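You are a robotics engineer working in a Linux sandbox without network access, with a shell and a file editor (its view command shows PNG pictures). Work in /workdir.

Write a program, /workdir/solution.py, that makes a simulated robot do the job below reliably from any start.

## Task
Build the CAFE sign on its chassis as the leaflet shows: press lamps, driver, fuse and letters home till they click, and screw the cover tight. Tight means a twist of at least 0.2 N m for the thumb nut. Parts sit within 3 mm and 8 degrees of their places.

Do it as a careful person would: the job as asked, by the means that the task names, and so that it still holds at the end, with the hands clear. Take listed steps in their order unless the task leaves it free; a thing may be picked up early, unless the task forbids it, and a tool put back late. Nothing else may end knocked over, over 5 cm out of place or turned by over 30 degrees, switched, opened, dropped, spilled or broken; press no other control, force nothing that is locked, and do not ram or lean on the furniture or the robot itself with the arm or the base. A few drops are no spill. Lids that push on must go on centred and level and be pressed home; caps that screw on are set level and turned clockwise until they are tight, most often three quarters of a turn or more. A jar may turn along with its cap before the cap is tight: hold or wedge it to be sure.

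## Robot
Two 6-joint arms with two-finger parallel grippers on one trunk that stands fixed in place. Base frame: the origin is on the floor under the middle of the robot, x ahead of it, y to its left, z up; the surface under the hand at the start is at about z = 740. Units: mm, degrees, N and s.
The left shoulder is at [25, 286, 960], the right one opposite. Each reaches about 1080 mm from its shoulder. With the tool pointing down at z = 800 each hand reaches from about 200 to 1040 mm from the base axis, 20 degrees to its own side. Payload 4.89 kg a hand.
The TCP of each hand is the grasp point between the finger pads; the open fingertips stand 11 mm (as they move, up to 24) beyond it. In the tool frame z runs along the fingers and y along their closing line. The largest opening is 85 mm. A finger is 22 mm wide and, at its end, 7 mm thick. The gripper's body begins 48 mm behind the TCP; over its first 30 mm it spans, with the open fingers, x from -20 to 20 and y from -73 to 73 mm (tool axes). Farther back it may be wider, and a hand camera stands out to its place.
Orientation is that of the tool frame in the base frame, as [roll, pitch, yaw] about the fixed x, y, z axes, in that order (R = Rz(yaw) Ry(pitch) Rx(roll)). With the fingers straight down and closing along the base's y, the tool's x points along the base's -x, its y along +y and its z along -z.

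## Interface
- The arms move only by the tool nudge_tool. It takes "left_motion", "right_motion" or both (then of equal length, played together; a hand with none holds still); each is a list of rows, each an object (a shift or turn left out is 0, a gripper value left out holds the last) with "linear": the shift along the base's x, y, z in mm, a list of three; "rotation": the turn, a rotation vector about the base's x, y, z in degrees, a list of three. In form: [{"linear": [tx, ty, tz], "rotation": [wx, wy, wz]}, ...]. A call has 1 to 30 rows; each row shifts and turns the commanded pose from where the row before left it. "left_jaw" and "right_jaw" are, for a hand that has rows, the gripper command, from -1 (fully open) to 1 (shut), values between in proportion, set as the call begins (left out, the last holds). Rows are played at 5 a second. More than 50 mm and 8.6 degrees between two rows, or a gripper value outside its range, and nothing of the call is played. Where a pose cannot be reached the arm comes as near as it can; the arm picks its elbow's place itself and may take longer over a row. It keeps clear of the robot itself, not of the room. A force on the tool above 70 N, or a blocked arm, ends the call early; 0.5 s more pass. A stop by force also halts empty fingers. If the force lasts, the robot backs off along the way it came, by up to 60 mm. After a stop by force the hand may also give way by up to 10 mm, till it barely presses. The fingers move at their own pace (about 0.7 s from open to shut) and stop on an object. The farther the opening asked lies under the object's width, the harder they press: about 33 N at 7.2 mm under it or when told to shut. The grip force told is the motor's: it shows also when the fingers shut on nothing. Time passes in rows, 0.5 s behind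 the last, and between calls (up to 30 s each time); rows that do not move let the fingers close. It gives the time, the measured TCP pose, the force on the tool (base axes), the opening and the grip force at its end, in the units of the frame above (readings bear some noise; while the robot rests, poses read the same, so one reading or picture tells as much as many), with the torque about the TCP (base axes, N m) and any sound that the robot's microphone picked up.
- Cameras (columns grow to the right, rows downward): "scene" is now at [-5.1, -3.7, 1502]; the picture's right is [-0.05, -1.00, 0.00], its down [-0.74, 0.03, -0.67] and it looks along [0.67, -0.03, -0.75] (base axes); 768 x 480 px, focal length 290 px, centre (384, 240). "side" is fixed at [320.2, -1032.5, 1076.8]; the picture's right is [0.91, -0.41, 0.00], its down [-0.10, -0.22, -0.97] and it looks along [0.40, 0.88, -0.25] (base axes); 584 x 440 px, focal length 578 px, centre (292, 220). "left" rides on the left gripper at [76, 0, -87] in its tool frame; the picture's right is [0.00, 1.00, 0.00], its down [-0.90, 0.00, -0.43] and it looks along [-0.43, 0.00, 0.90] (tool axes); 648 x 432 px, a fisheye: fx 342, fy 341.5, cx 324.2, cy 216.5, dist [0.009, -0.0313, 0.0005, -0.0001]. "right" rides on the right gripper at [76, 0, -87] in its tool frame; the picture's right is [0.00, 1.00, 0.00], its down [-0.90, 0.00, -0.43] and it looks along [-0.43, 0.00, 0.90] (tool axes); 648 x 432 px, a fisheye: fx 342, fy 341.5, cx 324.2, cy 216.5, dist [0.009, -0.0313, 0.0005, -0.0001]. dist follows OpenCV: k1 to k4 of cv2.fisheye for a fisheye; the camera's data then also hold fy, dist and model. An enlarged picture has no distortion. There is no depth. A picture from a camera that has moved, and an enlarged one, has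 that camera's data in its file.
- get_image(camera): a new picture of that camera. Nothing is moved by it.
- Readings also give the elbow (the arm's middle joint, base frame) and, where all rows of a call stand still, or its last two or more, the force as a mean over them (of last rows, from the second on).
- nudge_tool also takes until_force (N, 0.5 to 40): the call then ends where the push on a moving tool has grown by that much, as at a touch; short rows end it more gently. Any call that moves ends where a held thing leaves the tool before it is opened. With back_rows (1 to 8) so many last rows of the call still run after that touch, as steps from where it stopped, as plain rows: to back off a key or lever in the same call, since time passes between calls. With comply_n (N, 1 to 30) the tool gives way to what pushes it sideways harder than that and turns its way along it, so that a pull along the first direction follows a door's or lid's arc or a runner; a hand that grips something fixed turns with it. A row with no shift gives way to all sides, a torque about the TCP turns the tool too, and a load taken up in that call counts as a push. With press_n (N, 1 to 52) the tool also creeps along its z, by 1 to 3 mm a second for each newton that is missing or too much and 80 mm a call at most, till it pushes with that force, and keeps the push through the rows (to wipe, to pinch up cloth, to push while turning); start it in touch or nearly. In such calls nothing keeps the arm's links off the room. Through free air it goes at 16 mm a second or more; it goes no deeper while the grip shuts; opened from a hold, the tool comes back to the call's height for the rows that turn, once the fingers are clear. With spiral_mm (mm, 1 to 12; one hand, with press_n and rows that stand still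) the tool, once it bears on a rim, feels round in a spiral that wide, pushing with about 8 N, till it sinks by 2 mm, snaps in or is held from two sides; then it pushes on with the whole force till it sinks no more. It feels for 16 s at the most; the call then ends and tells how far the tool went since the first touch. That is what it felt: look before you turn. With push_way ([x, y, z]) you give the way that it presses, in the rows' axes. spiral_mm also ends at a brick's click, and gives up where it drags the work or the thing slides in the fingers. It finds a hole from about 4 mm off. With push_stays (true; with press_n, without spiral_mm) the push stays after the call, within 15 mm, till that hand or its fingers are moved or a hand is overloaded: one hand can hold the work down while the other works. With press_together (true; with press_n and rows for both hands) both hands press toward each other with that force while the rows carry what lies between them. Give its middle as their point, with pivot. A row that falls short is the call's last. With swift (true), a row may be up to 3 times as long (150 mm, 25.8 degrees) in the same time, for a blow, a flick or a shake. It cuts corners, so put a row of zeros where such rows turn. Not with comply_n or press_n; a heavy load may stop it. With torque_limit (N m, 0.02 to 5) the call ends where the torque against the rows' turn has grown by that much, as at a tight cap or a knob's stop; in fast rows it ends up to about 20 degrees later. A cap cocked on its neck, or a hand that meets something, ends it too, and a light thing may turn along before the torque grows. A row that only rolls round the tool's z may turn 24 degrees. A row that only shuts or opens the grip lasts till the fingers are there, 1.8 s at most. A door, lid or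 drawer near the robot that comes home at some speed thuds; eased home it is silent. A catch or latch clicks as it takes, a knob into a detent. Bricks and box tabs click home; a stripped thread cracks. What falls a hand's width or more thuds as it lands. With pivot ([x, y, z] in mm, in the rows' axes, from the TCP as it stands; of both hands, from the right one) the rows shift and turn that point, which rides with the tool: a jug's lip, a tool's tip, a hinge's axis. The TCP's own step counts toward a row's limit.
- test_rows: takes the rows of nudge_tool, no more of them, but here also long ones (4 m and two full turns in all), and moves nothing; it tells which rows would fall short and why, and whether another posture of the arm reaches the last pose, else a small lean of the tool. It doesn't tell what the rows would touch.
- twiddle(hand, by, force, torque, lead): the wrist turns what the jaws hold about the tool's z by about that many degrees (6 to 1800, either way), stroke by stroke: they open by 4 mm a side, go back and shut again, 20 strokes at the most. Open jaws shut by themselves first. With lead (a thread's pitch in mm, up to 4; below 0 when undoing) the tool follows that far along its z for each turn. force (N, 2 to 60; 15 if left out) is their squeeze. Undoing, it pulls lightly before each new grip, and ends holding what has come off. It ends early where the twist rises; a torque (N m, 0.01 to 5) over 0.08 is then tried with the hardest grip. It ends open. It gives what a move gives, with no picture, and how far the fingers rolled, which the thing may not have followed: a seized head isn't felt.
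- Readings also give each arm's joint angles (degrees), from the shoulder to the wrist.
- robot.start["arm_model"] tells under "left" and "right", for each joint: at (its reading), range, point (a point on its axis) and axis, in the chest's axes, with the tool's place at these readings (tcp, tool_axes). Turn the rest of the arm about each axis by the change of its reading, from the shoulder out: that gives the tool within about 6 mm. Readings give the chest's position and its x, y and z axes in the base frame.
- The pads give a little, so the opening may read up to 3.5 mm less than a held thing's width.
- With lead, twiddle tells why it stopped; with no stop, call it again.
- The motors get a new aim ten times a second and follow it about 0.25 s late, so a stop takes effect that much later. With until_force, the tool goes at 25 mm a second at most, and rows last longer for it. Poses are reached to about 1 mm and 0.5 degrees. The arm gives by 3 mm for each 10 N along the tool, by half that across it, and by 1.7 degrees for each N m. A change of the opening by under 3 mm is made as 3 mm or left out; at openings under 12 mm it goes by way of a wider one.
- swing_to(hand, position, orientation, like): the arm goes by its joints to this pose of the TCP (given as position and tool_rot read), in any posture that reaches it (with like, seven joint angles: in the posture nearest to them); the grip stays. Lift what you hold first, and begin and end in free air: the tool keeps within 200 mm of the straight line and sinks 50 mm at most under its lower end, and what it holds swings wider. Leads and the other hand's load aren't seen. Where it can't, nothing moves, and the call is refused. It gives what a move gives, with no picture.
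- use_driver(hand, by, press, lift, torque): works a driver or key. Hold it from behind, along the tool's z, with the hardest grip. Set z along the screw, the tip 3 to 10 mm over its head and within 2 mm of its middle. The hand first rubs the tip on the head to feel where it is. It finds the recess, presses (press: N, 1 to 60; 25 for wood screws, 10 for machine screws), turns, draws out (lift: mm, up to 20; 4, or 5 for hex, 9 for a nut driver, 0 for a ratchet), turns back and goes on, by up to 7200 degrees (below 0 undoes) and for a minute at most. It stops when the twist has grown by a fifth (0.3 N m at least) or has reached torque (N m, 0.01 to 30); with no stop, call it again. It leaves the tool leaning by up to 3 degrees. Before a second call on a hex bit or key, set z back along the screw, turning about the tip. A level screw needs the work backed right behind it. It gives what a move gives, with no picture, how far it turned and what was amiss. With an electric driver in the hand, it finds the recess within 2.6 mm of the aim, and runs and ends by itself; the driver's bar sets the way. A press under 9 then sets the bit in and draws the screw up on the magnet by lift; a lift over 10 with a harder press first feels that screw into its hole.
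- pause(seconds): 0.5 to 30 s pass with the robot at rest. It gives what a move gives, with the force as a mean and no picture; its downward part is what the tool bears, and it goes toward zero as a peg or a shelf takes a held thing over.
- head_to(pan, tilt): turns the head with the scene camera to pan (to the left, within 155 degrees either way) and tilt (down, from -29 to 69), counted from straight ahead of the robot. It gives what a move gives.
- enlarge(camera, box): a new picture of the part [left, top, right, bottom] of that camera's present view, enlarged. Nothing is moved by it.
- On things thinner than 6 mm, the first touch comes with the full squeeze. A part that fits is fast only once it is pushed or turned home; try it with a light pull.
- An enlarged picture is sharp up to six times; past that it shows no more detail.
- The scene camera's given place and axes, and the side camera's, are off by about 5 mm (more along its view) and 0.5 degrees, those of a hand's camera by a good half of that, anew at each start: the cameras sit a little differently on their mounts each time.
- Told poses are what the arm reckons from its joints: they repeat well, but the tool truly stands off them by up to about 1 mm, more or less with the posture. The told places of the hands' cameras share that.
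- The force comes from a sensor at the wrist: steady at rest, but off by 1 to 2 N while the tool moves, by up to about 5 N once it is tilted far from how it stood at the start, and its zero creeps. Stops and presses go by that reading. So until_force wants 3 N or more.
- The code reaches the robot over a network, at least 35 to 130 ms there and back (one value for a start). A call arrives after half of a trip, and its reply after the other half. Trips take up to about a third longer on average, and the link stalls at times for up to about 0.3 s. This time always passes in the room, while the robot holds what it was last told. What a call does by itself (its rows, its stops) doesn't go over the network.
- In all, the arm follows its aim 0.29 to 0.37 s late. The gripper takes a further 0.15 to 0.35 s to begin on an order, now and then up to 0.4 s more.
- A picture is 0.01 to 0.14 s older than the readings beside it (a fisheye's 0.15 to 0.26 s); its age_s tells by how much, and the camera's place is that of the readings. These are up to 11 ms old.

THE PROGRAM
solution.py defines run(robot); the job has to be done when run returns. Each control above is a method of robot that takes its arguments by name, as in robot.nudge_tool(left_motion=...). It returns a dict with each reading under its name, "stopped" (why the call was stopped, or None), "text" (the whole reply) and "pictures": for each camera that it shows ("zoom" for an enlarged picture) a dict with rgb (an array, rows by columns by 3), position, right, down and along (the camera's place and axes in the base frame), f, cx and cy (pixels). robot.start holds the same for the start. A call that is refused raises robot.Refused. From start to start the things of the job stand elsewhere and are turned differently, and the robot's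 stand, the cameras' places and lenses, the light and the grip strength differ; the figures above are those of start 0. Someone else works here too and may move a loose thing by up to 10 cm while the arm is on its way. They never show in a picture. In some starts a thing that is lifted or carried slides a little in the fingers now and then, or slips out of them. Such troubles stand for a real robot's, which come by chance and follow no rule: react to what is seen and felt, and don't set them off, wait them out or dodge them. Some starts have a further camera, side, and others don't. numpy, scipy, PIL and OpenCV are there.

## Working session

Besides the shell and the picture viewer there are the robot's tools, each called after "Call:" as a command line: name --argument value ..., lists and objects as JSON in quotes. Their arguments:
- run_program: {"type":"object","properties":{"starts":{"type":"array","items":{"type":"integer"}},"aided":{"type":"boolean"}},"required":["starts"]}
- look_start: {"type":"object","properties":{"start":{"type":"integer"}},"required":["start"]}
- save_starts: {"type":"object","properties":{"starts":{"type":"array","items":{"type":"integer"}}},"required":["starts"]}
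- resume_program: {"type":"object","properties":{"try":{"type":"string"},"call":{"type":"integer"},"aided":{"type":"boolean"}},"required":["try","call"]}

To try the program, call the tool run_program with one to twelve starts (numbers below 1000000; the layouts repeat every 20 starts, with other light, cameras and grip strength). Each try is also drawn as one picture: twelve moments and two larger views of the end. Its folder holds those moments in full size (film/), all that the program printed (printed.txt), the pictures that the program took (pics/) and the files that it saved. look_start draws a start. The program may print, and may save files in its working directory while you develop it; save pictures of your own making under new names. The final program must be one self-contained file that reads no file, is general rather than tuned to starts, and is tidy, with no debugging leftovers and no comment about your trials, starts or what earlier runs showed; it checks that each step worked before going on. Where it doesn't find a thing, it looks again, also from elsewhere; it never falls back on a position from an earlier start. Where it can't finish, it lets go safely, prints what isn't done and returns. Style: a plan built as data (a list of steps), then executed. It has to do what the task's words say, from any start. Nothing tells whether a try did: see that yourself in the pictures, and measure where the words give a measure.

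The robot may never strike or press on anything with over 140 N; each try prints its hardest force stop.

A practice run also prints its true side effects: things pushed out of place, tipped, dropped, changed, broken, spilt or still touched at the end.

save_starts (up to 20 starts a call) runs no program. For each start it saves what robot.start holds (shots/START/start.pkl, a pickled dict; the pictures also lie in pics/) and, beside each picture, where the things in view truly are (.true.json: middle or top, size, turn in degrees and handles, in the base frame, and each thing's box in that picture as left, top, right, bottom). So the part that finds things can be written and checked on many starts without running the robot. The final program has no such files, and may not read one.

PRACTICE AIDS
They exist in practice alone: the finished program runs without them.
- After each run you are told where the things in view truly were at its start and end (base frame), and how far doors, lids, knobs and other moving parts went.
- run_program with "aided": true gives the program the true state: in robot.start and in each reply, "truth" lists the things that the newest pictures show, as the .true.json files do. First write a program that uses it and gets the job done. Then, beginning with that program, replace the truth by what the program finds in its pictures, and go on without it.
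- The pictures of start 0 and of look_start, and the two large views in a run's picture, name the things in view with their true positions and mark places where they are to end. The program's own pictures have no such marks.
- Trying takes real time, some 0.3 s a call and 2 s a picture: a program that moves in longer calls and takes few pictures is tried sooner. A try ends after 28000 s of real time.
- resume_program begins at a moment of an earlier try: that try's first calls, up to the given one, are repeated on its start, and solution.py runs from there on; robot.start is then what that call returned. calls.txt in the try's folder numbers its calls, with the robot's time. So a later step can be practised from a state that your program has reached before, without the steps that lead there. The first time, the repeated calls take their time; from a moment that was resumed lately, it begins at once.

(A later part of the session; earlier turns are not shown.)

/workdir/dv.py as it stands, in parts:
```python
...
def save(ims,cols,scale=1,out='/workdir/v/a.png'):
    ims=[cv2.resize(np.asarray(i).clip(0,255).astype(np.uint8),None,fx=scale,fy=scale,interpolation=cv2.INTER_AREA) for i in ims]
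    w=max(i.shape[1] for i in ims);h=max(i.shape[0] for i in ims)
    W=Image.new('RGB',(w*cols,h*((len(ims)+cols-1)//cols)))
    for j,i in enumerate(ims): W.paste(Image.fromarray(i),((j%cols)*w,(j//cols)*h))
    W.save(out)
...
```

Call:
run_program --starts '[901,904,906,909,910,911,913,914,915,916,907,900]'

```text
start 901: the program ran to its end; ended at 1010 s after 452 calls; force stops 0; side effects: none; picture: runs/025_start901/film.png
truly, at the start (base frame, mm): sign chassis middle [824.0, -50.0, 772.0], turned 116.0 degrees; driver cover middle [675.0, 303.0, 754.0], turned 110.0 degrees; letter collar middle [771.0, 258.0, 754.0], turned -74.0 degrees; letter collar middle [921.0, 170.0, 754.0], turned -157.0 degrees; letter collar middle [767.0, 424.0, 754.0], turned -107.0 degrees; letter collar middle [904.0, 284.0, 754.0], turned -142.0 degrees; lamp module middle [766.0, 181.0, 748.0], turned 72.0 degrees; letter face middle [890.0, -415.0, 750.0], turned -114.0 degrees; lamp module middle [584.0, 47.0, 748.0], turned -75.0 degrees; letter face middle [663.0, -462.0, 750.0], turned 128.0 degrees; lamp module middle [650.0, -87.0, 748.0], turned 88.0 degrees; letter face middle [611.0, -195.0, 750.0], turned -42.0 degrees; lamp module middle [590.0, -125.0, 748.0], turned 6.0 degrees; letter face middle [778.0, -296.0, 750.0], turned 21.0 degrees; lamp driver middle [676.0, -356.0, 749.0], turned -107.0 degrees; fuse cartridge middle [597.0, -364.0, 751.0], turned 25.0 degrees
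truly, at the end (base frame, mm): sign chassis middle [824.0, -49.0, 772.0], turned 116.0 degrees; driver cover middle [861.0, -30.0, 776.0], turned 117.0 degrees; letter collar middle [845.0, -159.0, 776.0], turned -154.0 degrees; letter collar middle [749.0, 34.0, 776.0], turned 117.0 degrees; letter collar middle [813.0, -95.0, 776.0], turned 116.0 degrees; letter collar middle [781.0, -31.0, 776.0], turned 116.0 degrees; lamp module middle [781.0, -30.0, 775.0], turned -63.0 degrees; letter face middle [845.0, -160.0, 794.0], turned 116.0 degrees; lamp module middle [813.0, -95.0, 775.0], turned 117.0 degrees; letter face middle [813.0, -95.0, 794.0], turned 116.0 degrees; lamp module middle [845.0, -159.0, 775.0], turned -63.0 degrees; letter face middle [781.0, -31.0, 794.0], turned 116.0 degrees; lamp module middle [749.0, 34.0, 775.0], turned -63.0 degrees; letter face middle [748.0, 34.0, 794.0], turned 117.0 degrees; lamp driver middle [868.0, -45.0, 772.0], turned 117.0 degrees; fuse cartridge middle [848.0, -5.0, 773.0], turned -39.0 degrees
trouble: the part slipped out of the fingers
the sign is built

start 904: the program ran to its end; ended at 911 s after 395 calls; force stops 0; side effects: none; picture: runs/025_start904/film.png
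truly, at the start (base frame, mm): sign chassis middle [777.0, 89.0, 772.0], turned -80.0 degrees; driver cover middle [605.0, 487.0, 754.0], turned 83.0 degrees; letter collar middle [691.0, 446.0, 754.0], turned 13.0 degrees; letter collar middle [631.0, 227.0, 754.0], turned 75.0 degrees; letter collar middle [894.0, 463.0, 754.0], turned -73.0 degrees; letter collar middle [808.0, 378.0, 754.0], turned 14.0 degrees; lamp module middle [677.0, 560.0, 748.0], turned 112.0 degrees; letter face middle [847.0, -211.0, 750.0], turned -23.0 degrees; lamp module middle [574.0, 85.0, 748.0], turned 96.0 degrees; letter face middle [728.0, -177.0, 750.0], turned -26.0 degrees; lamp module middle [538.0, 394.0, 748.0], turned -112.0 degrees; letter face middle [824.0, -335.0, 750.0], turned 174.0 degrees; lamp module middle [618.0, 28.0, 748.0], turned -86.0 degrees; letter face middle [607.0, -267.0, 750.0], turned -46.0 degrees; lamp driver middle [660.0, 299.0, 749.0], turned -24.0 degrees; fuse cartridge middle [637.0, -18.0, 751.0], turned 140.0 degrees
truly, at the end (base frame, mm): sign chassis middle [775.0, 90.0, 772.0], turned -81.0 degrees; driver cover middle [734.0, 84.0, 776.0], turned -81.0 degrees; letter collar middle [789.0, 202.0, 776.0], turned -81.0 degrees; letter collar middle [823.0, -11.0, 776.0], turned 9.0 degrees; letter collar middle [800.0, 131.0, 776.0], turned -171.0 degrees; letter collar middle [812.0, 60.0, 776.0], turned -81.0 degrees; lamp module middle [823.0, -11.0, 775.0], turned 99.0 degrees; letter face middle [789.0, 202.0, 794.0], turned -81.0 degrees; lamp module middle [812.0, 60.0, 775.0], turned 99.0 degrees; letter face middle [800.0, 131.0, 794.0], turned -81.0 degrees; lamp module middle [789.0, 202.0, 775.0], turned 99.0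 degrees; letter face middle [812.0, 60.0, 794.0], turned -81.0 degrees; lamp module middle [801.0, 131.0, 775.0], turned -81.0 degrees; letter face middle [823.0, -11.0, 794.0], turned -81.0 degrees; lamp driver middle [732.0, 100.0, 772.0], turned -81.0 degrees; fuse cartridge middle [739.0, 55.0, 773.0], turned -151.0 degrees
the sign is built

start 906: the program ran to its end; ended at 1132 s after 495 calls; force stops 0; side effects: none; picture: runs/025_start906/film.png
truly, at the start (base frame, mm): sign chassis middle [880.0, 15.0, 772.0], turned -82.0 degrees; driver cover middle [622.0, 363.0, 754.0], turned 87.0 degrees; letter collar middle [934.0, 514.0, 754.0], turned -78.0 degrees; letter collar middle [763.0, 431.0, 754.0], turned 71.0 degrees; letter collar middle [654.0, 95.0, 754.0], turned 89.0 degrees; letter collar middle [659.0, 190.0, 754.0], turned -108.0 degrees; lamp module middle [712.0, 300.0, 748.0], turned 30.0 degrees; letter face middle [892.0, -328.0, 750.0], turned -38.0 degrees; lamp module middle [748.0, -38.0, 748.0], turned 77.0 degrees; letter face middle [712.0, -161.0, 750.0], turned 85.0 degrees; lamp module middle [738.0, 118.0, 748.0], turned -169.0 degrees; letter face middle [741.0, -323.0, 750.0], turned 90.0 degrees; lamp module middle [687.0, -25.0, 748.0], turned -46.0 degrees; letter face middle [987.0, -241.0, 750.0], turned 85.0 degrees; lamp driver middle [702.0, -240.0, 749.0], turned 129.0 degrees; fuse cartridge middle [972.0, -376.0, 751.0], turned 41.0 degrees
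truly, at the end (base frame, mm): sign chassis middle [841.0, -7.0, 772.0], turned -84.0 degrees; driver cover middle [800.0, -11.0, 776.0], turned -84.0 degrees; letter collar middle [860.0, 104.0, 776.0], turned -174.0 degrees; letter collar middle [883.0, -111.0, 776.0], turned 96.0 degrees; letter collar middle [875.0, -40.0, 776.0], turned -174.0 degrees; letter collar middle [868.0, 32.0, 776.0], turned -174.0 degrees; lamp module middle [868.0, 32.0, 775.0], turned -83.0 degrees; letter face middle [860.0, 104.0, 794.0], turned -84.0 degrees; lamp module middle [883.0, -111.0, 775.0], turned 96.0 degrees; letter face middle [868.0, 32.0, 794.0], turned -84.0 degrees; lamp module middle [876.0, -39.0, 775.0], turned -84.0 degrees; letter face middle [875.0, -39.0, 794.0], turned -84.0 degrees; lamp module middle [860.0, 104.0, 775.0], turned -83.0 degrees; letter face middle [883.0, -111.0, 794.0], turned -84.0 degrees; lamp driver middle [798.0, 5.0, 772.0], turned -84.0 degrees; fuse cartridge middle [803.0, -40.0, 773.0], turned 17.0 degrees
trouble: the part slipped out of the fingers
the sign is built

start 909: the program ran to its end; ended at 997 s after 442 calls; force stops 0; side effects: none; picture: runs/025_start909/film.png
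truly, at the start (base frame, mm): sign chassis middle [881.0, 128.0, 772.0], turned 77.0 degrees; driver cover middle [743.0, 484.0, 754.0], turned -18.0 degrees; letter collar middle [894.0, 368.0, 754.0], turned 161.0 degrees; letter collar middle [687.0, 172.0, 754.0], turned 66.0 degrees; letter collar middle [1012.0, 442.0, 754.0], turned -104.0 degrees; letter collar middle [596.0, 296.0, 754.0], turned 160.0 degrees; lamp module middle [589.0, 195.0, 748.0], turned 101.0 degrees; letter face middle [872.0, -156.0, 750.0], turned -7.0 degrees; lamp module middle [766.0, 363.0, 748.0], turned 111.0 degrees; letter face middle [718.0, -14.0, 750.0], turned 11.0 degrees; lamp module middle [681.0, 56.0, 748.0], turned -96.0 degrees; letter face middle [613.0, -78.0, 750.0], turned 113.0 degrees; lamp module middle [735.0, 247.0, 748.0], turned -167.0 degrees; letter face middle [713.0, -140.0, 750.0], turned 154.0 degrees; lamp driver middle [735.0, 79.0, 749.0], turned 123.0 degrees; fuse cartridge middle [777.0, -177.0, 751.0], turned -38.0 degrees
truly, at the end (base frame, mm): sign chassis middle [864.0, 134.0, 772.0], turned 80.0 degrees; driver cover middle [905.0, 127.0, 776.0], turned -100.0 degrees; letter collar middle [840.0, 175.0, 776.0], turned -101.0 degrees; letter collar middle [815.0, 33.0, 776.0], turned 80.0 degrees; letter collar middle [853.0, 246.0, 776.0], turned -10.0 degrees; letter collar middle [828.0, 104.0, 776.0], turned 80.0 degrees; lamp module middle [840.0, 175.0, 775.0], turned -100.0 degrees; letter face middle [815.0, 33.0, 794.0], turned 79.0 degrees; lamp module middle [853.0, 246.0, 775.0], turned -100.0 degrees; letter face middle [827.0, 104.0, 794.0], turned 80.0 degrees; lamp module middle [815.0, 33.0, 775.0], turned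 -100.0 degrees; letter face middle [840.0, 175.0, 794.0], turned 79.0 degrees; lamp module middle [828.0, 104.0, 775.0], turned 80.0 degrees; letter face middle [853.0, 246.0, 794.0], turned 80.0 degrees; lamp driver middle [902.0, 111.0, 772.0], turned 80.0 degrees; fuse cartridge middle [910.0, 155.0, 773.0], turned 102.0 degrees
trouble: the fingers missed the lamp
the sign is built

start 910: the program ran to its end; ended at 890 s after 385 calls; force stops 0; side effects: none; picture: runs/025_start910/film.png
truly, at the start (base frame, mm): sign chassis middle [745.0, 100.0, 772.0], turned -90.0 degrees; driver cover middle [699.0, 565.0, 754.0], turned 154.0 degrees; letter collar middle [871.0, 412.0, 754.0], turned -74.0 degrees; letter collar middle [767.0, 354.0, 754.0], turned -16.0 degrees; letter collar middle [593.0, 357.0, 754.0], turned -34.0 degrees; letter collar middle [891.0, 262.0, 754.0], turned -53.0 degrees; lamp module middle [819.0, 531.0, 748.0], turned -60.0 degrees; letter face middle [588.0, 27.0, 750.0], turned 81.0 degrees; lamp module middle [693.0, 299.0, 748.0], turned -85.0 degrees; letter face middle [935.0, -207.0, 750.0], turned 4.0 degrees; lamp module middle [795.0, 464.0, 748.0], turned -75.0 degrees; letter face middle [743.0, -244.0, 750.0], turned -165.0 degrees; lamp module middle [591.0, -76.0, 748.0], turned -82.0 degrees; letter face middle [919.0, 83.0, 750.0], turned 80.0 degrees; lamp driver middle [602.0, -263.0, 749.0], turned -14.0 degrees; fuse cartridge middle [620.0, -38.0, 751.0], turned -179.0 degrees
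truly, at the end (base frame, mm): sign chassis middle [743.0, 100.0, 772.0], turned -90.0 degrees; driver cover middle [702.0, 99.0, 776.0], turned 90.0 degrees; letter collar middle [774.0, 208.0, 776.0], turned 180.0 degrees; letter collar middle [774.0, 136.0, 776.0], turned -90.0 degrees; letter collar middle [774.0, -8.0, 776.0], turned -90.0 degrees; letter collar middle [774.0, 64.0, 776.0], turned -180.0 degrees; lamp module middle [774.0, 136.0, 775.0], turned -89.0 degrees; letter face middle [774.0, 208.0, 794.0], turned -90.0 degrees; lamp module middle [774.0, 64.0, 775.0], turned -90.0 degrees; letter face middle [774.0, 136.0, 794.0], turned -90.0 degrees; lamp module middle [774.0, -8.0, 775.0], turned -90.0 degrees; letter face middle [774.0, 64.0, 794.0], turned -90.0 degrees; lamp module middle [774.0, 208.0, 775.0], turned -90.0 degrees; letter face middle [774.0, -8.0, 794.0], turned -90.0 degrees; lamp driver middle [702.0, 116.0, 772.0], turned -90.0 degrees; fuse cartridge middle [702.0, 71.0, 773.0], turned -150.0 degrees
the sign is built

start 911: the program ran to its end; ended at 885 s after 398 calls; force stops 0; side effects: none; picture: runs/025_start911/film.png
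truly, at the start (base frame, mm): sign chassis middle [747.0, 23.0, 772.0], turned -91.0 degrees; driver cover middle [564.0, 104.0, 754.0], turned -123.0 degrees; letter collar middle [651.0, 445.0, 754.0], turned 123.0 degrees; letter collar middle [871.0, 216.0, 754.0], turned 103.0 degrees; letter collar middle [750.0, 264.0, 754.0], turned 39.0 degrees; letter collar middle [855.0, 313.0, 754.0], turned 151.0 degrees; lamp module middle [551.0, -129.0, 748.0], turned 118.0 degrees; letter face middle [842.0, -318.0, 750.0], turned 113.0 degrees; lamp module middle [670.0, 232.0, 748.0], turned -19.0 degrees; letter face middle [645.0, -189.0, 750.0], turned -69.0 degrees; lamp module middle [743.0, -219.0, 748.0], turned -134.0 degrees; letter face middle [689.0, -340.0, 750.0], turned 98.0 degrees; lamp module middle [524.0, -13.0, 748.0], turned -162.0 degrees; letter face middle [875.0, -71.0, 750.0], turned -85.0 degrees; lamp driver middle [615.0, -88.0, 749.0], turned 94.0 degrees; fuse cartridge middle [620.0, -303.0, 751.0], turned -45.0 degrees
truly, at the end (base frame, mm): sign chassis middle [746.0, 24.0, 772.0], turned -91.0 degrees; driver cover middle [705.0, 25.0, 776.0], turned -91.0 degrees; letter collar middle [779.0, 131.0, 776.0], turned -1.0 degrees; letter collar middle [776.0, -13.0, 776.0], turned -1.0 degrees; letter collar middle [775.0, -85.0, 776.0], turned -91.0 degrees; letter collar middle [778.0, 59.0, 776.0], turned 89.0 degrees; lamp module middle [778.0, 131.0, 775.0], turned 89.0 degrees; letter face middle [779.0, 131.0, 794.0], turned -91.0 degrees; lamp module middle [776.0, -13.0, 775.0], turned -91.0 degrees; letter face middle [777.0, 59.0, 794.0], turned -91.0 degrees; lamp module middle [775.0, -85.0, 775.0], turned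 -91.0 degrees; letter face middle [776.0, -13.0, 794.0], turned -91.0 degrees; lamp module middle [777.0, 59.0, 775.0], turned -91.0 degrees; letter face middle [775.0, -85.0, 794.0], turned -91.0 degrees; lamp driver middle [705.0, 41.0, 772.0], turned -91.0 degrees; fuse cartridge middle [704.0, -4.0, 773.0], turned 44.0 degrees
the sign is built

start 913: the program ran to its end; ended at 867 s after 368 calls; force stops 0; side effects: none; picture: runs/025_start913/film.png
truly, at the start (base frame, mm): sign chassis middle [706.0, 79.0, 772.0], turned -72.0 degrees; driver cover middle [587.0, 506.0, 754.0], turned 92.0 degrees; letter collar middle [898.0, 521.0, 754.0], turned 53.0 degrees; letter collar middle [945.0, 371.0, 754.0], turned -95.0 degrees; letter collar middle [743.0, 482.0, 754.0], turned 123.0 degrees; letter collar middle [825.0, 334.0, 754.0], turned -157.0 degrees; lamp module middle [688.0, 285.0, 748.0], turned -163.0 degrees; letter face middle [868.0, -233.0, 750.0], turned 46.0 degrees; lamp module middle [660.0, 358.0, 748.0], turned -147.0 degrees; letter face middle [751.0, -209.0, 750.0], turned 127.0 degrees; lamp module middle [546.0, -158.0, 748.0], turned -106.0 degrees; letter face middle [640.0, -168.0, 750.0], turned -57.0 degrees; lamp module middle [606.0, 300.0, 748.0], turned -86.0 degrees; letter face middle [712.0, -317.0, 750.0], turned -25.0 degrees; lamp driver middle [590.0, -349.0, 749.0], turned 159.0 degrees; fuse cartridge middle [829.0, -361.0, 751.0], turned 177.0 degrees
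truly, at the end (base frame, mm): sign chassis middle [705.0, 80.0, 772.0], turned -72.0 degrees; driver cover middle [666.0, 68.0, 776.0], turned -72.0 degrees; letter collar middle [746.0, 55.0, 776.0], turned -72.0 degrees; letter collar middle [767.0, -13.0, 776.0], turned -162.0 degrees; letter collar middle [702.0, 192.0, 776.0], turned 18.0 degrees; letter collar middle [723.0, 124.0, 776.0], turned 108.0 degrees; lamp module middle [702.0, 192.0, 775.0], turned 108.0 degrees; letter face middle [701.0, 192.0, 794.0], turned -72.0 degrees; lamp module middle [724.0, 124.0, 775.0], turned 108.0 degrees; letter face middle [723.0, 124.0, 794.0], turned -72.0 degrees; lamp module middle [746.0, 55.0, 775.0], turned -72.0 degrees; letter face middle [745.0, 55.0, 794.0], turned -72.0 degrees; lamp module middle [768.0, -13.0, 775.0], turned -72.0 degrees; letter face middle [767.0, -13.0, 794.0], turned -72.0 degrees; lamp driver middle [661.0, 83.0, 772.0], turned -73.0 degrees; fuse cartridge middle [675.0, 40.0, 773.0], turned -75.0 degrees
the sign is built

start 914: the program ran to its end; ended at 952 s after 408 calls; force stops 0; side effects: none; picture: runs/025_start914/film.png
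truly, at the start (base frame, mm): sign chassis middle [795.0, 50.0, 772.0], turned -90.0 degrees; driver cover middle [679.0, 484.0, 754.0], turned -162.0 degrees; letter collar middle [876.0, 391.0, 754.0], turned -130.0 degrees; letter collar middle [634.0, 23.0, 754.0], turned -96.0 degrees; letter collar middle [876.0, 270.0, 754.0], turned 94.0 degrees; letter collar middle [784.0, 302.0, 754.0], turned -52.0 degrees; lamp module middle [957.0, 60.0, 748.0], turned 131.0 degrees; letter face middle [939.0, -65.0, 750.0], turned 165.0 degrees; lamp module middle [609.0, 177.0, 748.0], turned 157.0 degrees; letter face middle [688.0, -225.0, 750.0], turned 4.0 degrees; lamp module middle [635.0, -48.0, 748.0], turned 24.0 degrees; letter face middle [712.0, -391.0, 750.0], turned -46.0 degrees; lamp module middle [738.0, -289.0, 748.0], turned 118.0 degrees; letter face middle [961.0, -178.0, 750.0], turned 145.0 degrees; lamp driver middle [828.0, -172.0, 749.0], turned -93.0 degrees; fuse cartridge middle [925.0, -278.0, 751.0], turned 38.0 degrees
truly, at the end (base frame, mm): sign chassis middle [794.0, 51.0, 772.0], turned -90.0 degrees; driver cover middle [753.0, 51.0, 776.0], turned 90.0 degrees; letter collar middle [825.0, -57.0, 776.0], turned 90.0 degrees; letter collar middle [825.0, 87.0, 776.0], turned 179.0 degrees; letter collar middle [826.0, 159.0, 776.0], turned 0.0 degrees; letter collar middle [825.0, 15.0, 776.0], turned 180.0 degrees; lamp module middle [825.0, -57.0, 775.0], turned -90.0 degrees; letter face middle [825.0, 159.0, 794.0], turned -91.0 degrees; lamp module middle [826.0, 159.0, 775.0], turned 90.0 degrees; letter face middle [825.0, 87.0, 794.0], turned -91.0 degrees; lamp module middle [826.0, 87.0, 775.0], turned -90.0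 degrees; letter face middle [825.0, 15.0, 794.0], turned -90.0 degrees; lamp module middle [825.0, 15.0, 775.0], turned -91.0 degrees; letter face middle [825.0, -57.0, 794.0], turned -90.0 degrees; lamp driver middle [753.0, 67.0, 772.0], turned -90.0 degrees; fuse cartridge middle [753.0, 22.0, 773.0], turned 128.0 degrees
the sign is built

start 915: the program ran to its end; ended at 1045 s after 478 calls; force stops 0; side effects: none; picture: runs/025_start915/film.png
truly, at the start (base frame, mm): sign chassis middle [800.0, -51.0, 772.0], turned -84.0 degrees; driver cover middle [656.0, 167.0, 754.0], turned 93.0 degrees; letter collar middle [642.0, 384.0, 754.0], turned 133.0 degrees; letter collar middle [631.0, 5.0, 754.0], turned -147.0 degrees; letter collar middle [764.0, 222.0, 754.0], turned -144.0 degrees; letter collar middle [773.0, 378.0, 754.0], turned -153.0 degrees; lamp module middle [565.0, 227.0, 748.0], turned 82.0 degrees; letter face middle [631.0, -334.0, 750.0], turned 90.0 degrees; lamp module middle [554.0, -168.0, 748.0], turned 30.0 degrees; letter face middle [740.0, -350.0, 750.0], turned 153.0 degrees; lamp module middle [549.0, 86.0, 748.0], turned -90.0 degrees; letter face middle [855.0, -315.0, 750.0], turned -120.0 degrees; lamp module middle [655.0, -156.0, 748.0], turned -180.0 degrees; letter face middle [548.0, -328.0, 750.0], turned -154.0 degrees; lamp driver middle [543.0, 34.0, 749.0], turned -160.0 degrees; fuse cartridge middle [908.0, -414.0, 751.0], turned 156.0 degrees
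truly, at the end (base frame, mm): sign chassis middle [799.0, -51.0, 772.0], turned -84.0 degrees; driver cover middle [758.0, -56.0, 776.0], turned 96.0 degrees; letter collar middle [834.0, -84.0, 776.0], turned -174.0 degrees; letter collar middle [826.0, -12.0, 776.0], turned -174.0 degrees; letter collar middle [841.0, -155.0, 776.0], turned -84.0 degrees; letter collar middle [819.0, 59.0, 776.0], turned 96.0 degrees; lamp module middle [834.0, -84.0, 775.0], turned 96.0 degrees; letter face middle [819.0, 60.0, 794.0], turned -84.0 degrees; lamp module middle [826.0, -12.0, 775.0], turned 96.0 degrees; letter face middle [826.0, -12.0, 794.0], turned -84.0 degrees; lamp module middle [841.0, -155.0, 775.0], turned -84.0 degrees; letter face middle [834.0, -84.0, 794.0], turned -84.0 degrees; lamp module middle [819.0, 60.0, 775.0], turned 96.0 degrees; letter face middle [841.0, -155.0, 794.0], turned -84.0 degrees; lamp driver middle [757.0, -39.0, 772.0], turned -84.0 degrees; fuse cartridge middle [761.0, -84.0, 773.0], turned -108.0 degrees
trouble: the part slipped out of the fingers
trouble: the part slipped out of the fingers
the sign is built

start 916: the program ran to its end; ended at 849 s after 380 calls; force stops 0; side effects: none; picture: runs/025_start916/film.png
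truly, at the start (base frame, mm): sign chassis middle [741.0, -1.0, 772.0], turned -91.0 degrees; driver cover middle [600.0, 380.0, 754.0], turned 90.0 degrees; letter collar middle [685.0, 241.0, 754.0], turned -177.0 degrees; letter collar middle [604.0, 133.0, 754.0], turned -96.0 degrees; letter collar middle [862.0, 269.0, 754.0], turned -73.0 degrees; letter collar middle [792.0, 387.0, 754.0], turned 45.0 degrees; lamp module middle [614.0, -114.0, 748.0], turned 178.0 degrees; letter face middle [717.0, -449.0, 750.0], turned 169.0 degrees; lamp module middle [523.0, 222.0, 748.0], turned 46.0 degrees; letter face middle [870.0, -129.0, 750.0], turned -130.0 degrees; lamp module middle [627.0, -159.0, 748.0], turned 22.0 degrees; letter face middle [652.0, -316.0, 750.0], turned 18.0 degrees; lamp module middle [855.0, 131.0, 748.0], turned 91.0 degrees; letter face middle [788.0, -232.0, 750.0], turned 29.0 degrees; lamp driver middle [548.0, -169.0, 749.0], turned 58.0 degrees; fuse cartridge middle [607.0, 40.0, 751.0], turned -62.0 degrees
truly, at the end (base frame, mm): sign chassis middle [741.0, 1.0, 772.0], turned -92.0 degrees; driver cover middle [700.0, 2.0, 776.0], turned -91.0 degrees; letter collar middle [775.0, 108.0, 776.0], turned 89.0 degrees; letter collar middle [773.0, 36.0, 776.0], turned 179.0 degrees; letter collar middle [771.0, -36.0, 776.0], turned 178.0 degrees; letter collar middle [769.0, -108.0, 776.0], turned -92.0 degrees; lamp module middle [771.0, -36.0, 775.0], turned -91.0 degrees; letter face middle [774.0, 108.0, 794.0], turned -91.0 degrees; lamp module middle [774.0, 108.0, 775.0], turned -91.0 degrees; letter face middle [773.0, 36.0, 794.0], turned -92.0 degrees; lamp module middle [769.0, -108.0, 775.0], turned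 88.0 degrees; letter face middle [771.0, -36.0, 794.0], turned -92.0 degrees; lamp module middle [773.0, 36.0, 775.0], turned 89.0 degrees; letter face middle [769.0, -108.0, 794.0], turned -91.0 degrees; lamp driver middle [700.0, 18.0, 772.0], turned -91.0 degrees; fuse cartridge middle [699.0, -27.0, 773.0], turned -123.0 degrees
the sign is built

start 907: the program ran to its end; ended at 931 s after 426 calls; force stops 0; side effects: none; picture: runs/025_start907/film.png
truly, at the start (base frame, mm): sign chassis middle [782.0, 71.0, 772.0], turned -52.0 degrees; driver cover middle [583.0, 296.0, 754.0], turned -81.0 degrees; letter collar middle [669.0, 407.0, 754.0], turned 8.0 degrees; letter collar middle [731.0, 321.0, 754.0], turned -87.0 degrees; letter collar middle [792.0, 414.0, 754.0], turned -95.0 degrees; letter collar middle [909.0, 340.0, 754.0], turned -95.0 degrees; lamp module middle [598.0, 156.0, 748.0], turned -138.0 degrees; letter face middle [638.0, -172.0, 750.0], turned -173.0 degrees; lamp module middle [560.0, -222.0, 748.0], turned -26.0 degrees; letter face middle [784.0, -243.0, 750.0], turned 141.0 degrees; lamp module middle [569.0, 60.0, 748.0], turned -15.0 degrees; letter face middle [556.0, -30.0, 750.0], turned 56.0 degrees; lamp module middle [702.0, -253.0, 748.0], turned -47.0 degrees; letter face middle [758.0, -400.0, 750.0], turned -8.0 degrees; lamp driver middle [741.0, -155.0, 749.0], turned 86.0 degrees; fuse cartridge middle [849.0, -324.0, 751.0], turned 179.0 degrees
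truly, at the end (base frame, mm): sign chassis middle [774.0, 85.0, 772.0], turned -54.0 degrees; driver cover middle [741.0, 62.0, 776.0], turned -55.0 degrees; letter collar middle [779.0, 132.0, 776.0], turned -54.0 degrees; letter collar middle [736.0, 191.0, 776.0], turned -144.0 degrees; letter collar middle [863.0, 15.0, 776.0], turned -144.0 degrees; letter collar middle [821.0, 74.0, 776.0], turned -144.0 degrees; lamp module middle [821.0, 74.0, 775.0], turned 126.0 degrees; letter face middle [736.0, 191.0, 794.0], turned -54.0 degrees; lamp module middle [779.0, 133.0, 775.0], turned -54.0 degrees; letter face middle [778.0, 132.0, 794.0], turned -54.0 degrees; lamp module middle [737.0, 191.0, 775.0], turned -54.0 degrees; letter face middle [820.0, 74.0, 794.0], turned -54.0 degrees; lamp module middle [863.0, 16.0, 775.0], turned -54.0 degrees; letter face middle [862.0, 15.0, 794.0], turned -54.0 degrees; lamp driver middle [732.0, 74.0, 772.0], turned -54.0 degrees; fuse cartridge middle [758.0, 38.0, 773.0], turned 125.0 degrees
trouble: the fingers missed the lamp
the sign is built

start 900: the program ran to its end; ended at 916 s after 413 calls; force stops 0; side effects: none; picture: runs/025_start900/film.png
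truly, at the start (base frame, mm): sign chassis middle [744.0, -122.0, 772.0], turned -92.0 degrees; driver cover middle [788.0, 132.0, 754.0], turned -64.0 degrees; letter collar middle [657.0, 307.0, 754.0], turned -15.0 degrees; letter collar middle [755.0, 369.0, 754.0], turned -148.0 degrees; letter collar middle [619.0, 208.0, 754.0], turned -118.0 degrees; letter collar middle [843.0, 257.0, 754.0], turned 18.0 degrees; lamp module middle [589.0, 18.0, 748.0], turned 128.0 degrees; letter face middle [814.0, -358.0, 750.0], turned -50.0 degrees; lamp module middle [618.0, -275.0, 748.0], turned 163.0 degrees; letter face middle [754.0, -588.0, 750.0], turned 8.0 degrees; lamp module middle [541.0, 194.0, 748.0], turned 112.0 degrees; letter face middle [723.0, -424.0, 750.0], turned -84.0 degrees; lamp module middle [671.0, -338.0, 748.0], turned 38.0 degrees; letter face middle [557.0, -134.0, 750.0], turned -34.0 degrees; lamp driver middle [664.0, 109.0, 749.0], turned -31.0 degrees; fuse cartridge middle [662.0, -434.0, 751.0], turned 66.0 degrees
truly, at the end (base frame, mm): sign chassis middle [743.0, -122.0, 772.0], turned -92.0 degrees; driver cover middle [702.0, -120.0, 776.0], turned -91.0 degrees; letter collar middle [777.0, -15.0, 776.0], turned -91.0 degrees; letter collar middle [770.0, -231.0, 776.0], turned -92.0 degrees; letter collar middle [775.0, -87.0, 776.0], turned 178.0 degrees; letter collar middle [773.0, -158.0, 776.0], turned 88.0 degrees; lamp module middle [775.0, -87.0, 775.0], turned 88.0 degrees; letter face middle [777.0, -15.0, 794.0], turned -91.0 degrees; lamp module middle [777.0, -15.0, 775.0], turned -92.0 degrees; letter face middle [775.0, -87.0, 794.0], turned -92.0 degrees; lamp module middle [771.0, -231.0,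 775.0], turned 88.0 degrees; letter face middle [773.0, -159.0, 794.0], turned -92.0 degrees; lamp module middle [773.0, -159.0, 775.0], turned 88.0 degrees; letter face middle [770.0, -231.0, 794.0], turned -92.0 degrees; lamp driver middle [702.0, -104.0, 772.0], turned -92.0 degrees; fuse cartridge middle [701.0, -149.0, 773.0], turned 154.0 degrees
the sign is built
```

```bash
cd /workdir && ls runs/025_start901/film runs/025_start901/pics | head -24 | tr '\n' ' '; python3 -c "
from PIL import Image; print(Image.open('runs/025_start901/film.png').size)"; tail -8 runs/025_start901/calls.txt
```

```text
runs/025_start901/film: 00_0s.png 01_36s.png 02_73s.png 03_109s.png 04_152s.png 05_213s.png 06_266s.png 07_370s.png 08_510s.png 09_635s.png 10_826s.png 11_1010s.png  runs/025_start901/pics: 000_left.json 000_left.png 000_right.json 000_right.png 000_scene.json 000_scene.png 000_side.json 000_side.png 005_scene.json (1280, 1000)
445 838.3 s nudge_tool
446 839.8 s nudge_tool
447 904.6 s twiddle
448 967.5 s twiddle
449 1003.2 s twiddle
450 1004.5 s nudge_tool
451 1005.4 s nudge_tool
452 1010.2 s nudge_tool
```

View /workdir/runs/025_start915/film.png

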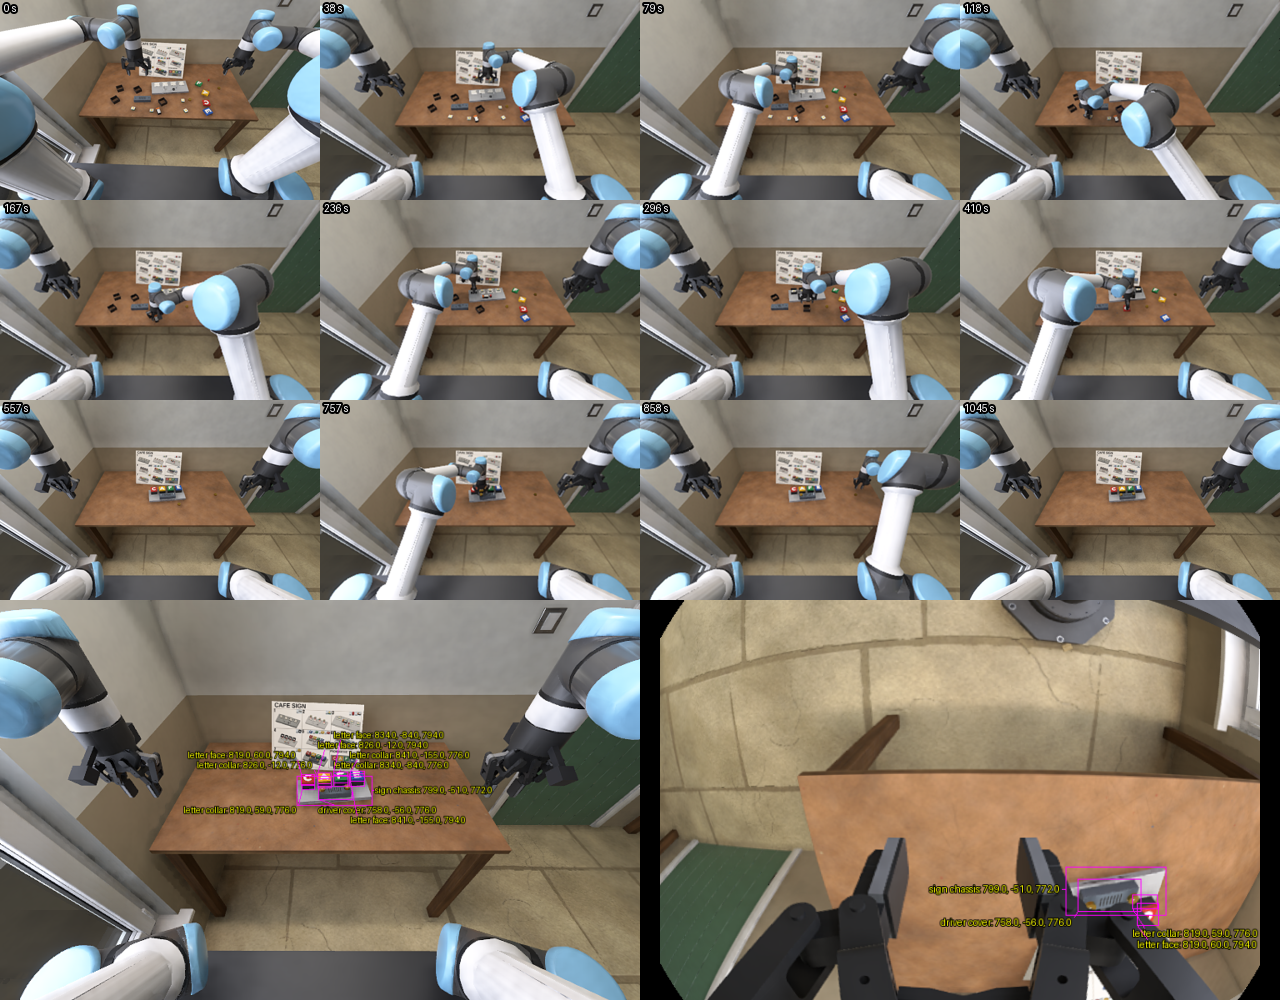

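```bash
cd /workdir && cmp solution.py final_v1.py && echo same && wc -l solution.py && ls runs | grep '^025' && ls runs/025_start915 runs/025_start915/film && ls runs/025_start915/pics | tail -8 && cat mont.py
```

```text
same
1779 solution.py
025_start900
025_start901
025_start904
025_start906
025_start907
025_start909
025_start910
025_start911
025_start913
025_start914
025_start915
025_start916
runs/025_start915:
calls.txt
film
film.png
pics
printed.txt
solution.py

runs/025_start915/film:
00_0s.png
01_38s.png
02_79s.png
03_118s.png
04_167s.png
05_236s.png
06_296s.png
07_410s.png
08_557s.png
09_757s.png
10_858s.png
11_1045s.png
515_zoom.json
515_zoom.png
516_zoom.json
516_zoom.png
517_zoom.json
517_zoom.png
518_zoom.json
518_zoom.png
import sys
from PIL import Image
def mont(files,cols,out='v/a.png',scale=1):
    ims=[Image.open(f).convert('RGB') for f in files]
    ims=[i.resize((int(i.width*scale),int(i.height*scale)),Image.LANCZOS) for i in ims] if scale!=1 else ims
    w=max(i.width for i in ims);h=max(i.height for i in ims)
    W=Image.new('RGB',(w*cols,h*((len(ims)+cols-1)//cols)))
    for j,i in enumerate(ims): W.paste(i,((j%cols)*w,(j//cols)*h))
    W.save(out)
if __name__=='__main__': mont(sys.argv[3:],int(sys.argv[1]),scale=float(sys.argv[2]))
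```

```bash
cd /workdir && for d in runs/025_start*; do echo "== $d"; cat $d/printed.txt | head -40; done
```

```text
== runs/025_start900
the sign is built
== runs/025_start901
trouble: the part slipped out of the fingers
the sign is built
== runs/025_start904
the sign is built
== runs/025_start906
trouble: the part slipped out of the fingers
the sign is built
== runs/025_start907
trouble: the fingers missed the lamp
the sign is built
== runs/025_start909
trouble: the fingers missed the lamp
the sign is built
== runs/025_start910
the sign is built
== runs/025_start911
the sign is built
== runs/025_start913
the sign is built
== runs/025_start914
the sign is built
== runs/025_start915
trouble: the part slipped out of the fingers
trouble: the part slipped out of the fingers
the sign is built
== runs/025_start916
the sign is built
```

```bash
cd /workdir && python3 -c "
from PIL import Image
im=Image.open('runs/025_start915/film.png');print(im.size)
im=Image.open('runs/025_start915/film/11_1045s.png');print(im.size)
"; sed -n 1,140p solution.py
```

```text
(1280, 1000)
(640, 400)
"""Builds the CAFE sign: lamps, driver, fuse, collars, letters, cover, thumb nuts.

The head camera surveys the table, the hand cameras measure each part and the
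chassis just before they meet, and touch and sound confirm that a part is home.
Units are mm, degrees, N and s; poses are 4 x 4 matrices in the base frame.
"""
from contextlib import suppress
from dataclasses import dataclass, replace
from functools import cache, cached_property
from itertools import cycle, product

import cv2
import numpy as np
from scipy import fft, ndimage, stats
from scipy.spatial.transform import Rotation

TABLE = 740.0


class Trouble(Exception):
    """A step did not work out; it may be tried again."""


# ---------------------------------------------------------------- geometry

def frame(x=0.0, y=0.0, z=0.0, yaw=0.0, pitch=0.0, roll=0.0):
    pose = np.eye(4)
    pose[:3, :3] = Rotation.from_euler("xyz", [roll, pitch, yaw], degrees=True).as_matrix()
    pose[:3, 3] = x, y, z
    return pose


def shifted(pose, x=0.0, y=0.0, z=0.0):
    """The pose moved along the base's axes."""
    moved = pose.copy()
    moved[:3, 3] += x, y, z
    return moved


def apply(pose, points):
    return np.asarray(points, float) @ pose[:3, :3].T + pose[:3, 3]


def inverse(pose):
    return np.linalg.inv(pose)


def yaw_of(pose):
    """The turn about the vertical, read from the y axis so that pitch does not matter."""
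    return np.degrees(np.arctan2(-pose[0, 1], pose[1, 1]))


def wrap(angle, period=360.0):
    return (angle + period / 2) % period - period / 2


def level(pose):
    """The pose set upright on the table."""
    return frame(pose[0, 3], pose[1, 3], TABLE, yaw_of(pose))


def apart(a, b):
    """The distance of two poses, seen from above."""
    return float(np.hypot(*(a[:2, 3] - b[:2, 3])))


class Solid:
    """An upright convex prism of one colour, with edges rounded by `bevel`."""

    def __init__(self, outline, z0, z1, colour=None, bevel=0.0, traced=True):
        self.outline = np.array(outline, float)
        self.z0, self.z1, self.colour, self.bevel, self.traced = z0, z1, colour, bevel, traced
        sides = np.roll(self.outline, -1, 0) - self.outline
        self.normals = np.c_[sides[:, 1], -sides[:, 0]] / np.hypot(*sides.T)[:, None]
        self.planes = np.vstack([np.c_[self.normals, np.zeros(len(sides))], [[0, 0, 1], [0, 0, -1]]])
        self.limits = np.r_[np.sum(self.normals * self.outline, 1), z1, -z0]
        self.corners = np.vstack([np.c_[self.outline, np.full(len(sides), z)] for z in (z0, z1)])

    def placed(self, pose):
        """A copy that is shifted, and turned about the vertical."""
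        outline = self.outline @ pose[:2, :2].T + pose[:2, 3]
        return Solid(outline, self.z0 + pose[2, 3], self.z1 + pose[2, 3], self.colour, self.bevel, self.traced)

    def distance(self, points):
        """How far the points are outside, at least."""
        return np.max(points @ self.planes.T - self.limits, axis=-1)

    def entry(self, points, rays, grow, start):
        """Where the lines from the points, from `start` on, are first inside; infinite for those that miss."""
        room = self.limits + grow - points @ self.planes.T
        pace = rays @ self.planes.T
        at = room / np.where(np.abs(pace) < 1e-9, 1e-9, pace)
        enter = np.maximum(np.max(np.where(pace < -1e-9, at, -np.inf), axis=1), start)
        leave = np.min(np.where(pace < -1e-9, np.inf, at), axis=1)
        return np.where(enter < leave, enter, np.inf)

    def edges(self):
        """Both ends of each edge that is not just a facet's."""
        caps = self.corners.reshape(2, -1, 3)
        around = np.stack([caps, np.roll(caps, -1, axis=1)], axis=2).reshape(-1, 2, 3)
        return np.vstack([around, caps.swapaxes(0, 1)]) if len(self.outline) == 4 else around

    def silhouette(self, eye, spacing):
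        """Points on the sharp core's outline as seen from `eye`, with their edges' directions."""
        before = np.roll(self.normals, 1, 0)
        mitre = (self.normals + before) / (1 + np.sum(self.normals * before, 1))[:, None]
        core = self.outline - self.bevel * mitre
        low, high = self.z0 + self.bevel, self.z1 - self.bevel
        facing = np.sum((eye[:2] - core) * self.normals, 1) > 0
        edges = []
        for i, (a, b) in enumerate(zip(core, np.roll(core, -1, 0))):
            z = low if facing[i] else high
            edges.append(([*a, z], [*b, z]))
            if facing[i] != facing[i - 1] and high - low > spacing:
                edges.append(([*a, low], [*a, high]) if facing[i - 1] else ([*a, high], [*a, low]))
        points, directions = [], []
        for a, b in np.array(edges):
            length = np.linalg.norm(b - a)
            count = max(1, int(length / spacing))
            points.append(a + (np.arange(count)[:, None] + 0.5) / count * (b - a))
            directions.append(np.tile((b - a) / length, (count, 1)))
        return np.vstack(points), np.vstack(directions)


def box(x, y, length, width, z0, z1, colour=None, **more):
    corners = np.array([[1, 1], [-1, 1], [-1, -1], [1, -1]]) * [length / 2, width / 2]
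    return Solid(corners + [x, y], z0, z1, colour, **more)


def disc(x, y, radius, z0, z1, colour=None, sides=24, **more):
    """A regular prism; `radius` is measured to its flats."""
    angles = (np.arange(sides) + 0.5) * 2 * np.pi / sides
    ring = np.c_[np.cos(angles), np.sin(angles)] * radius / np.cos(np.pi / sides)
    return Solid(ring + [x, y], z0, z1, colour, **more)


def stroke(points, width, z0, z1, colour):
    """A round-ended line through the points, as one solid for each stretch."""
    solids = []
    for a, b in zip(np.array(points[:-1], float), np.array(points[1:], float)):
```

```bash
cd /workdir && cat finalsrc/run.py; cat build.sh; ls dev* 2>/dev/null | head -50
```

```text
def run(robot):
    undone = Job(robot).build(PLAN)
    if undone:
        print("not done:", ", ".join(step.name for step in undone))
    else:
        print("the sign is built")
cd /workdir; cat src/*.py devsrc/log.py > core.py
[ -n "$1" ] && cat core.py devsrc/$1.py > solution.py
rm -rf lock/*
true
dev.py

devsrc:
drops.py
full.py
inject.py
log.py
run1.py
tipped.py
undo.py
```

```bash
cd /workdir && python3 - <<'E'
from PIL import Image, ImageDraw
import glob
ds=sorted(glob.glob('runs/025_start*'))
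tiles=[]
for d in ds:
    im=Image.open(d+'/film.png').convert('RGB')
    t=im.crop((0,600,640,1000))
    ImageDraw.Draw(t).text((5,385),d[-3:],fill=(255,255,0))
    tiles.append(t)
W=Image.new('RGB',(640*3,400*4))
for j,t in enumerate(tiles): W.paste(t,((j%3)*640,(j//3)*400))
W.save('v/a.png')
E
```

```text
(no output)
```

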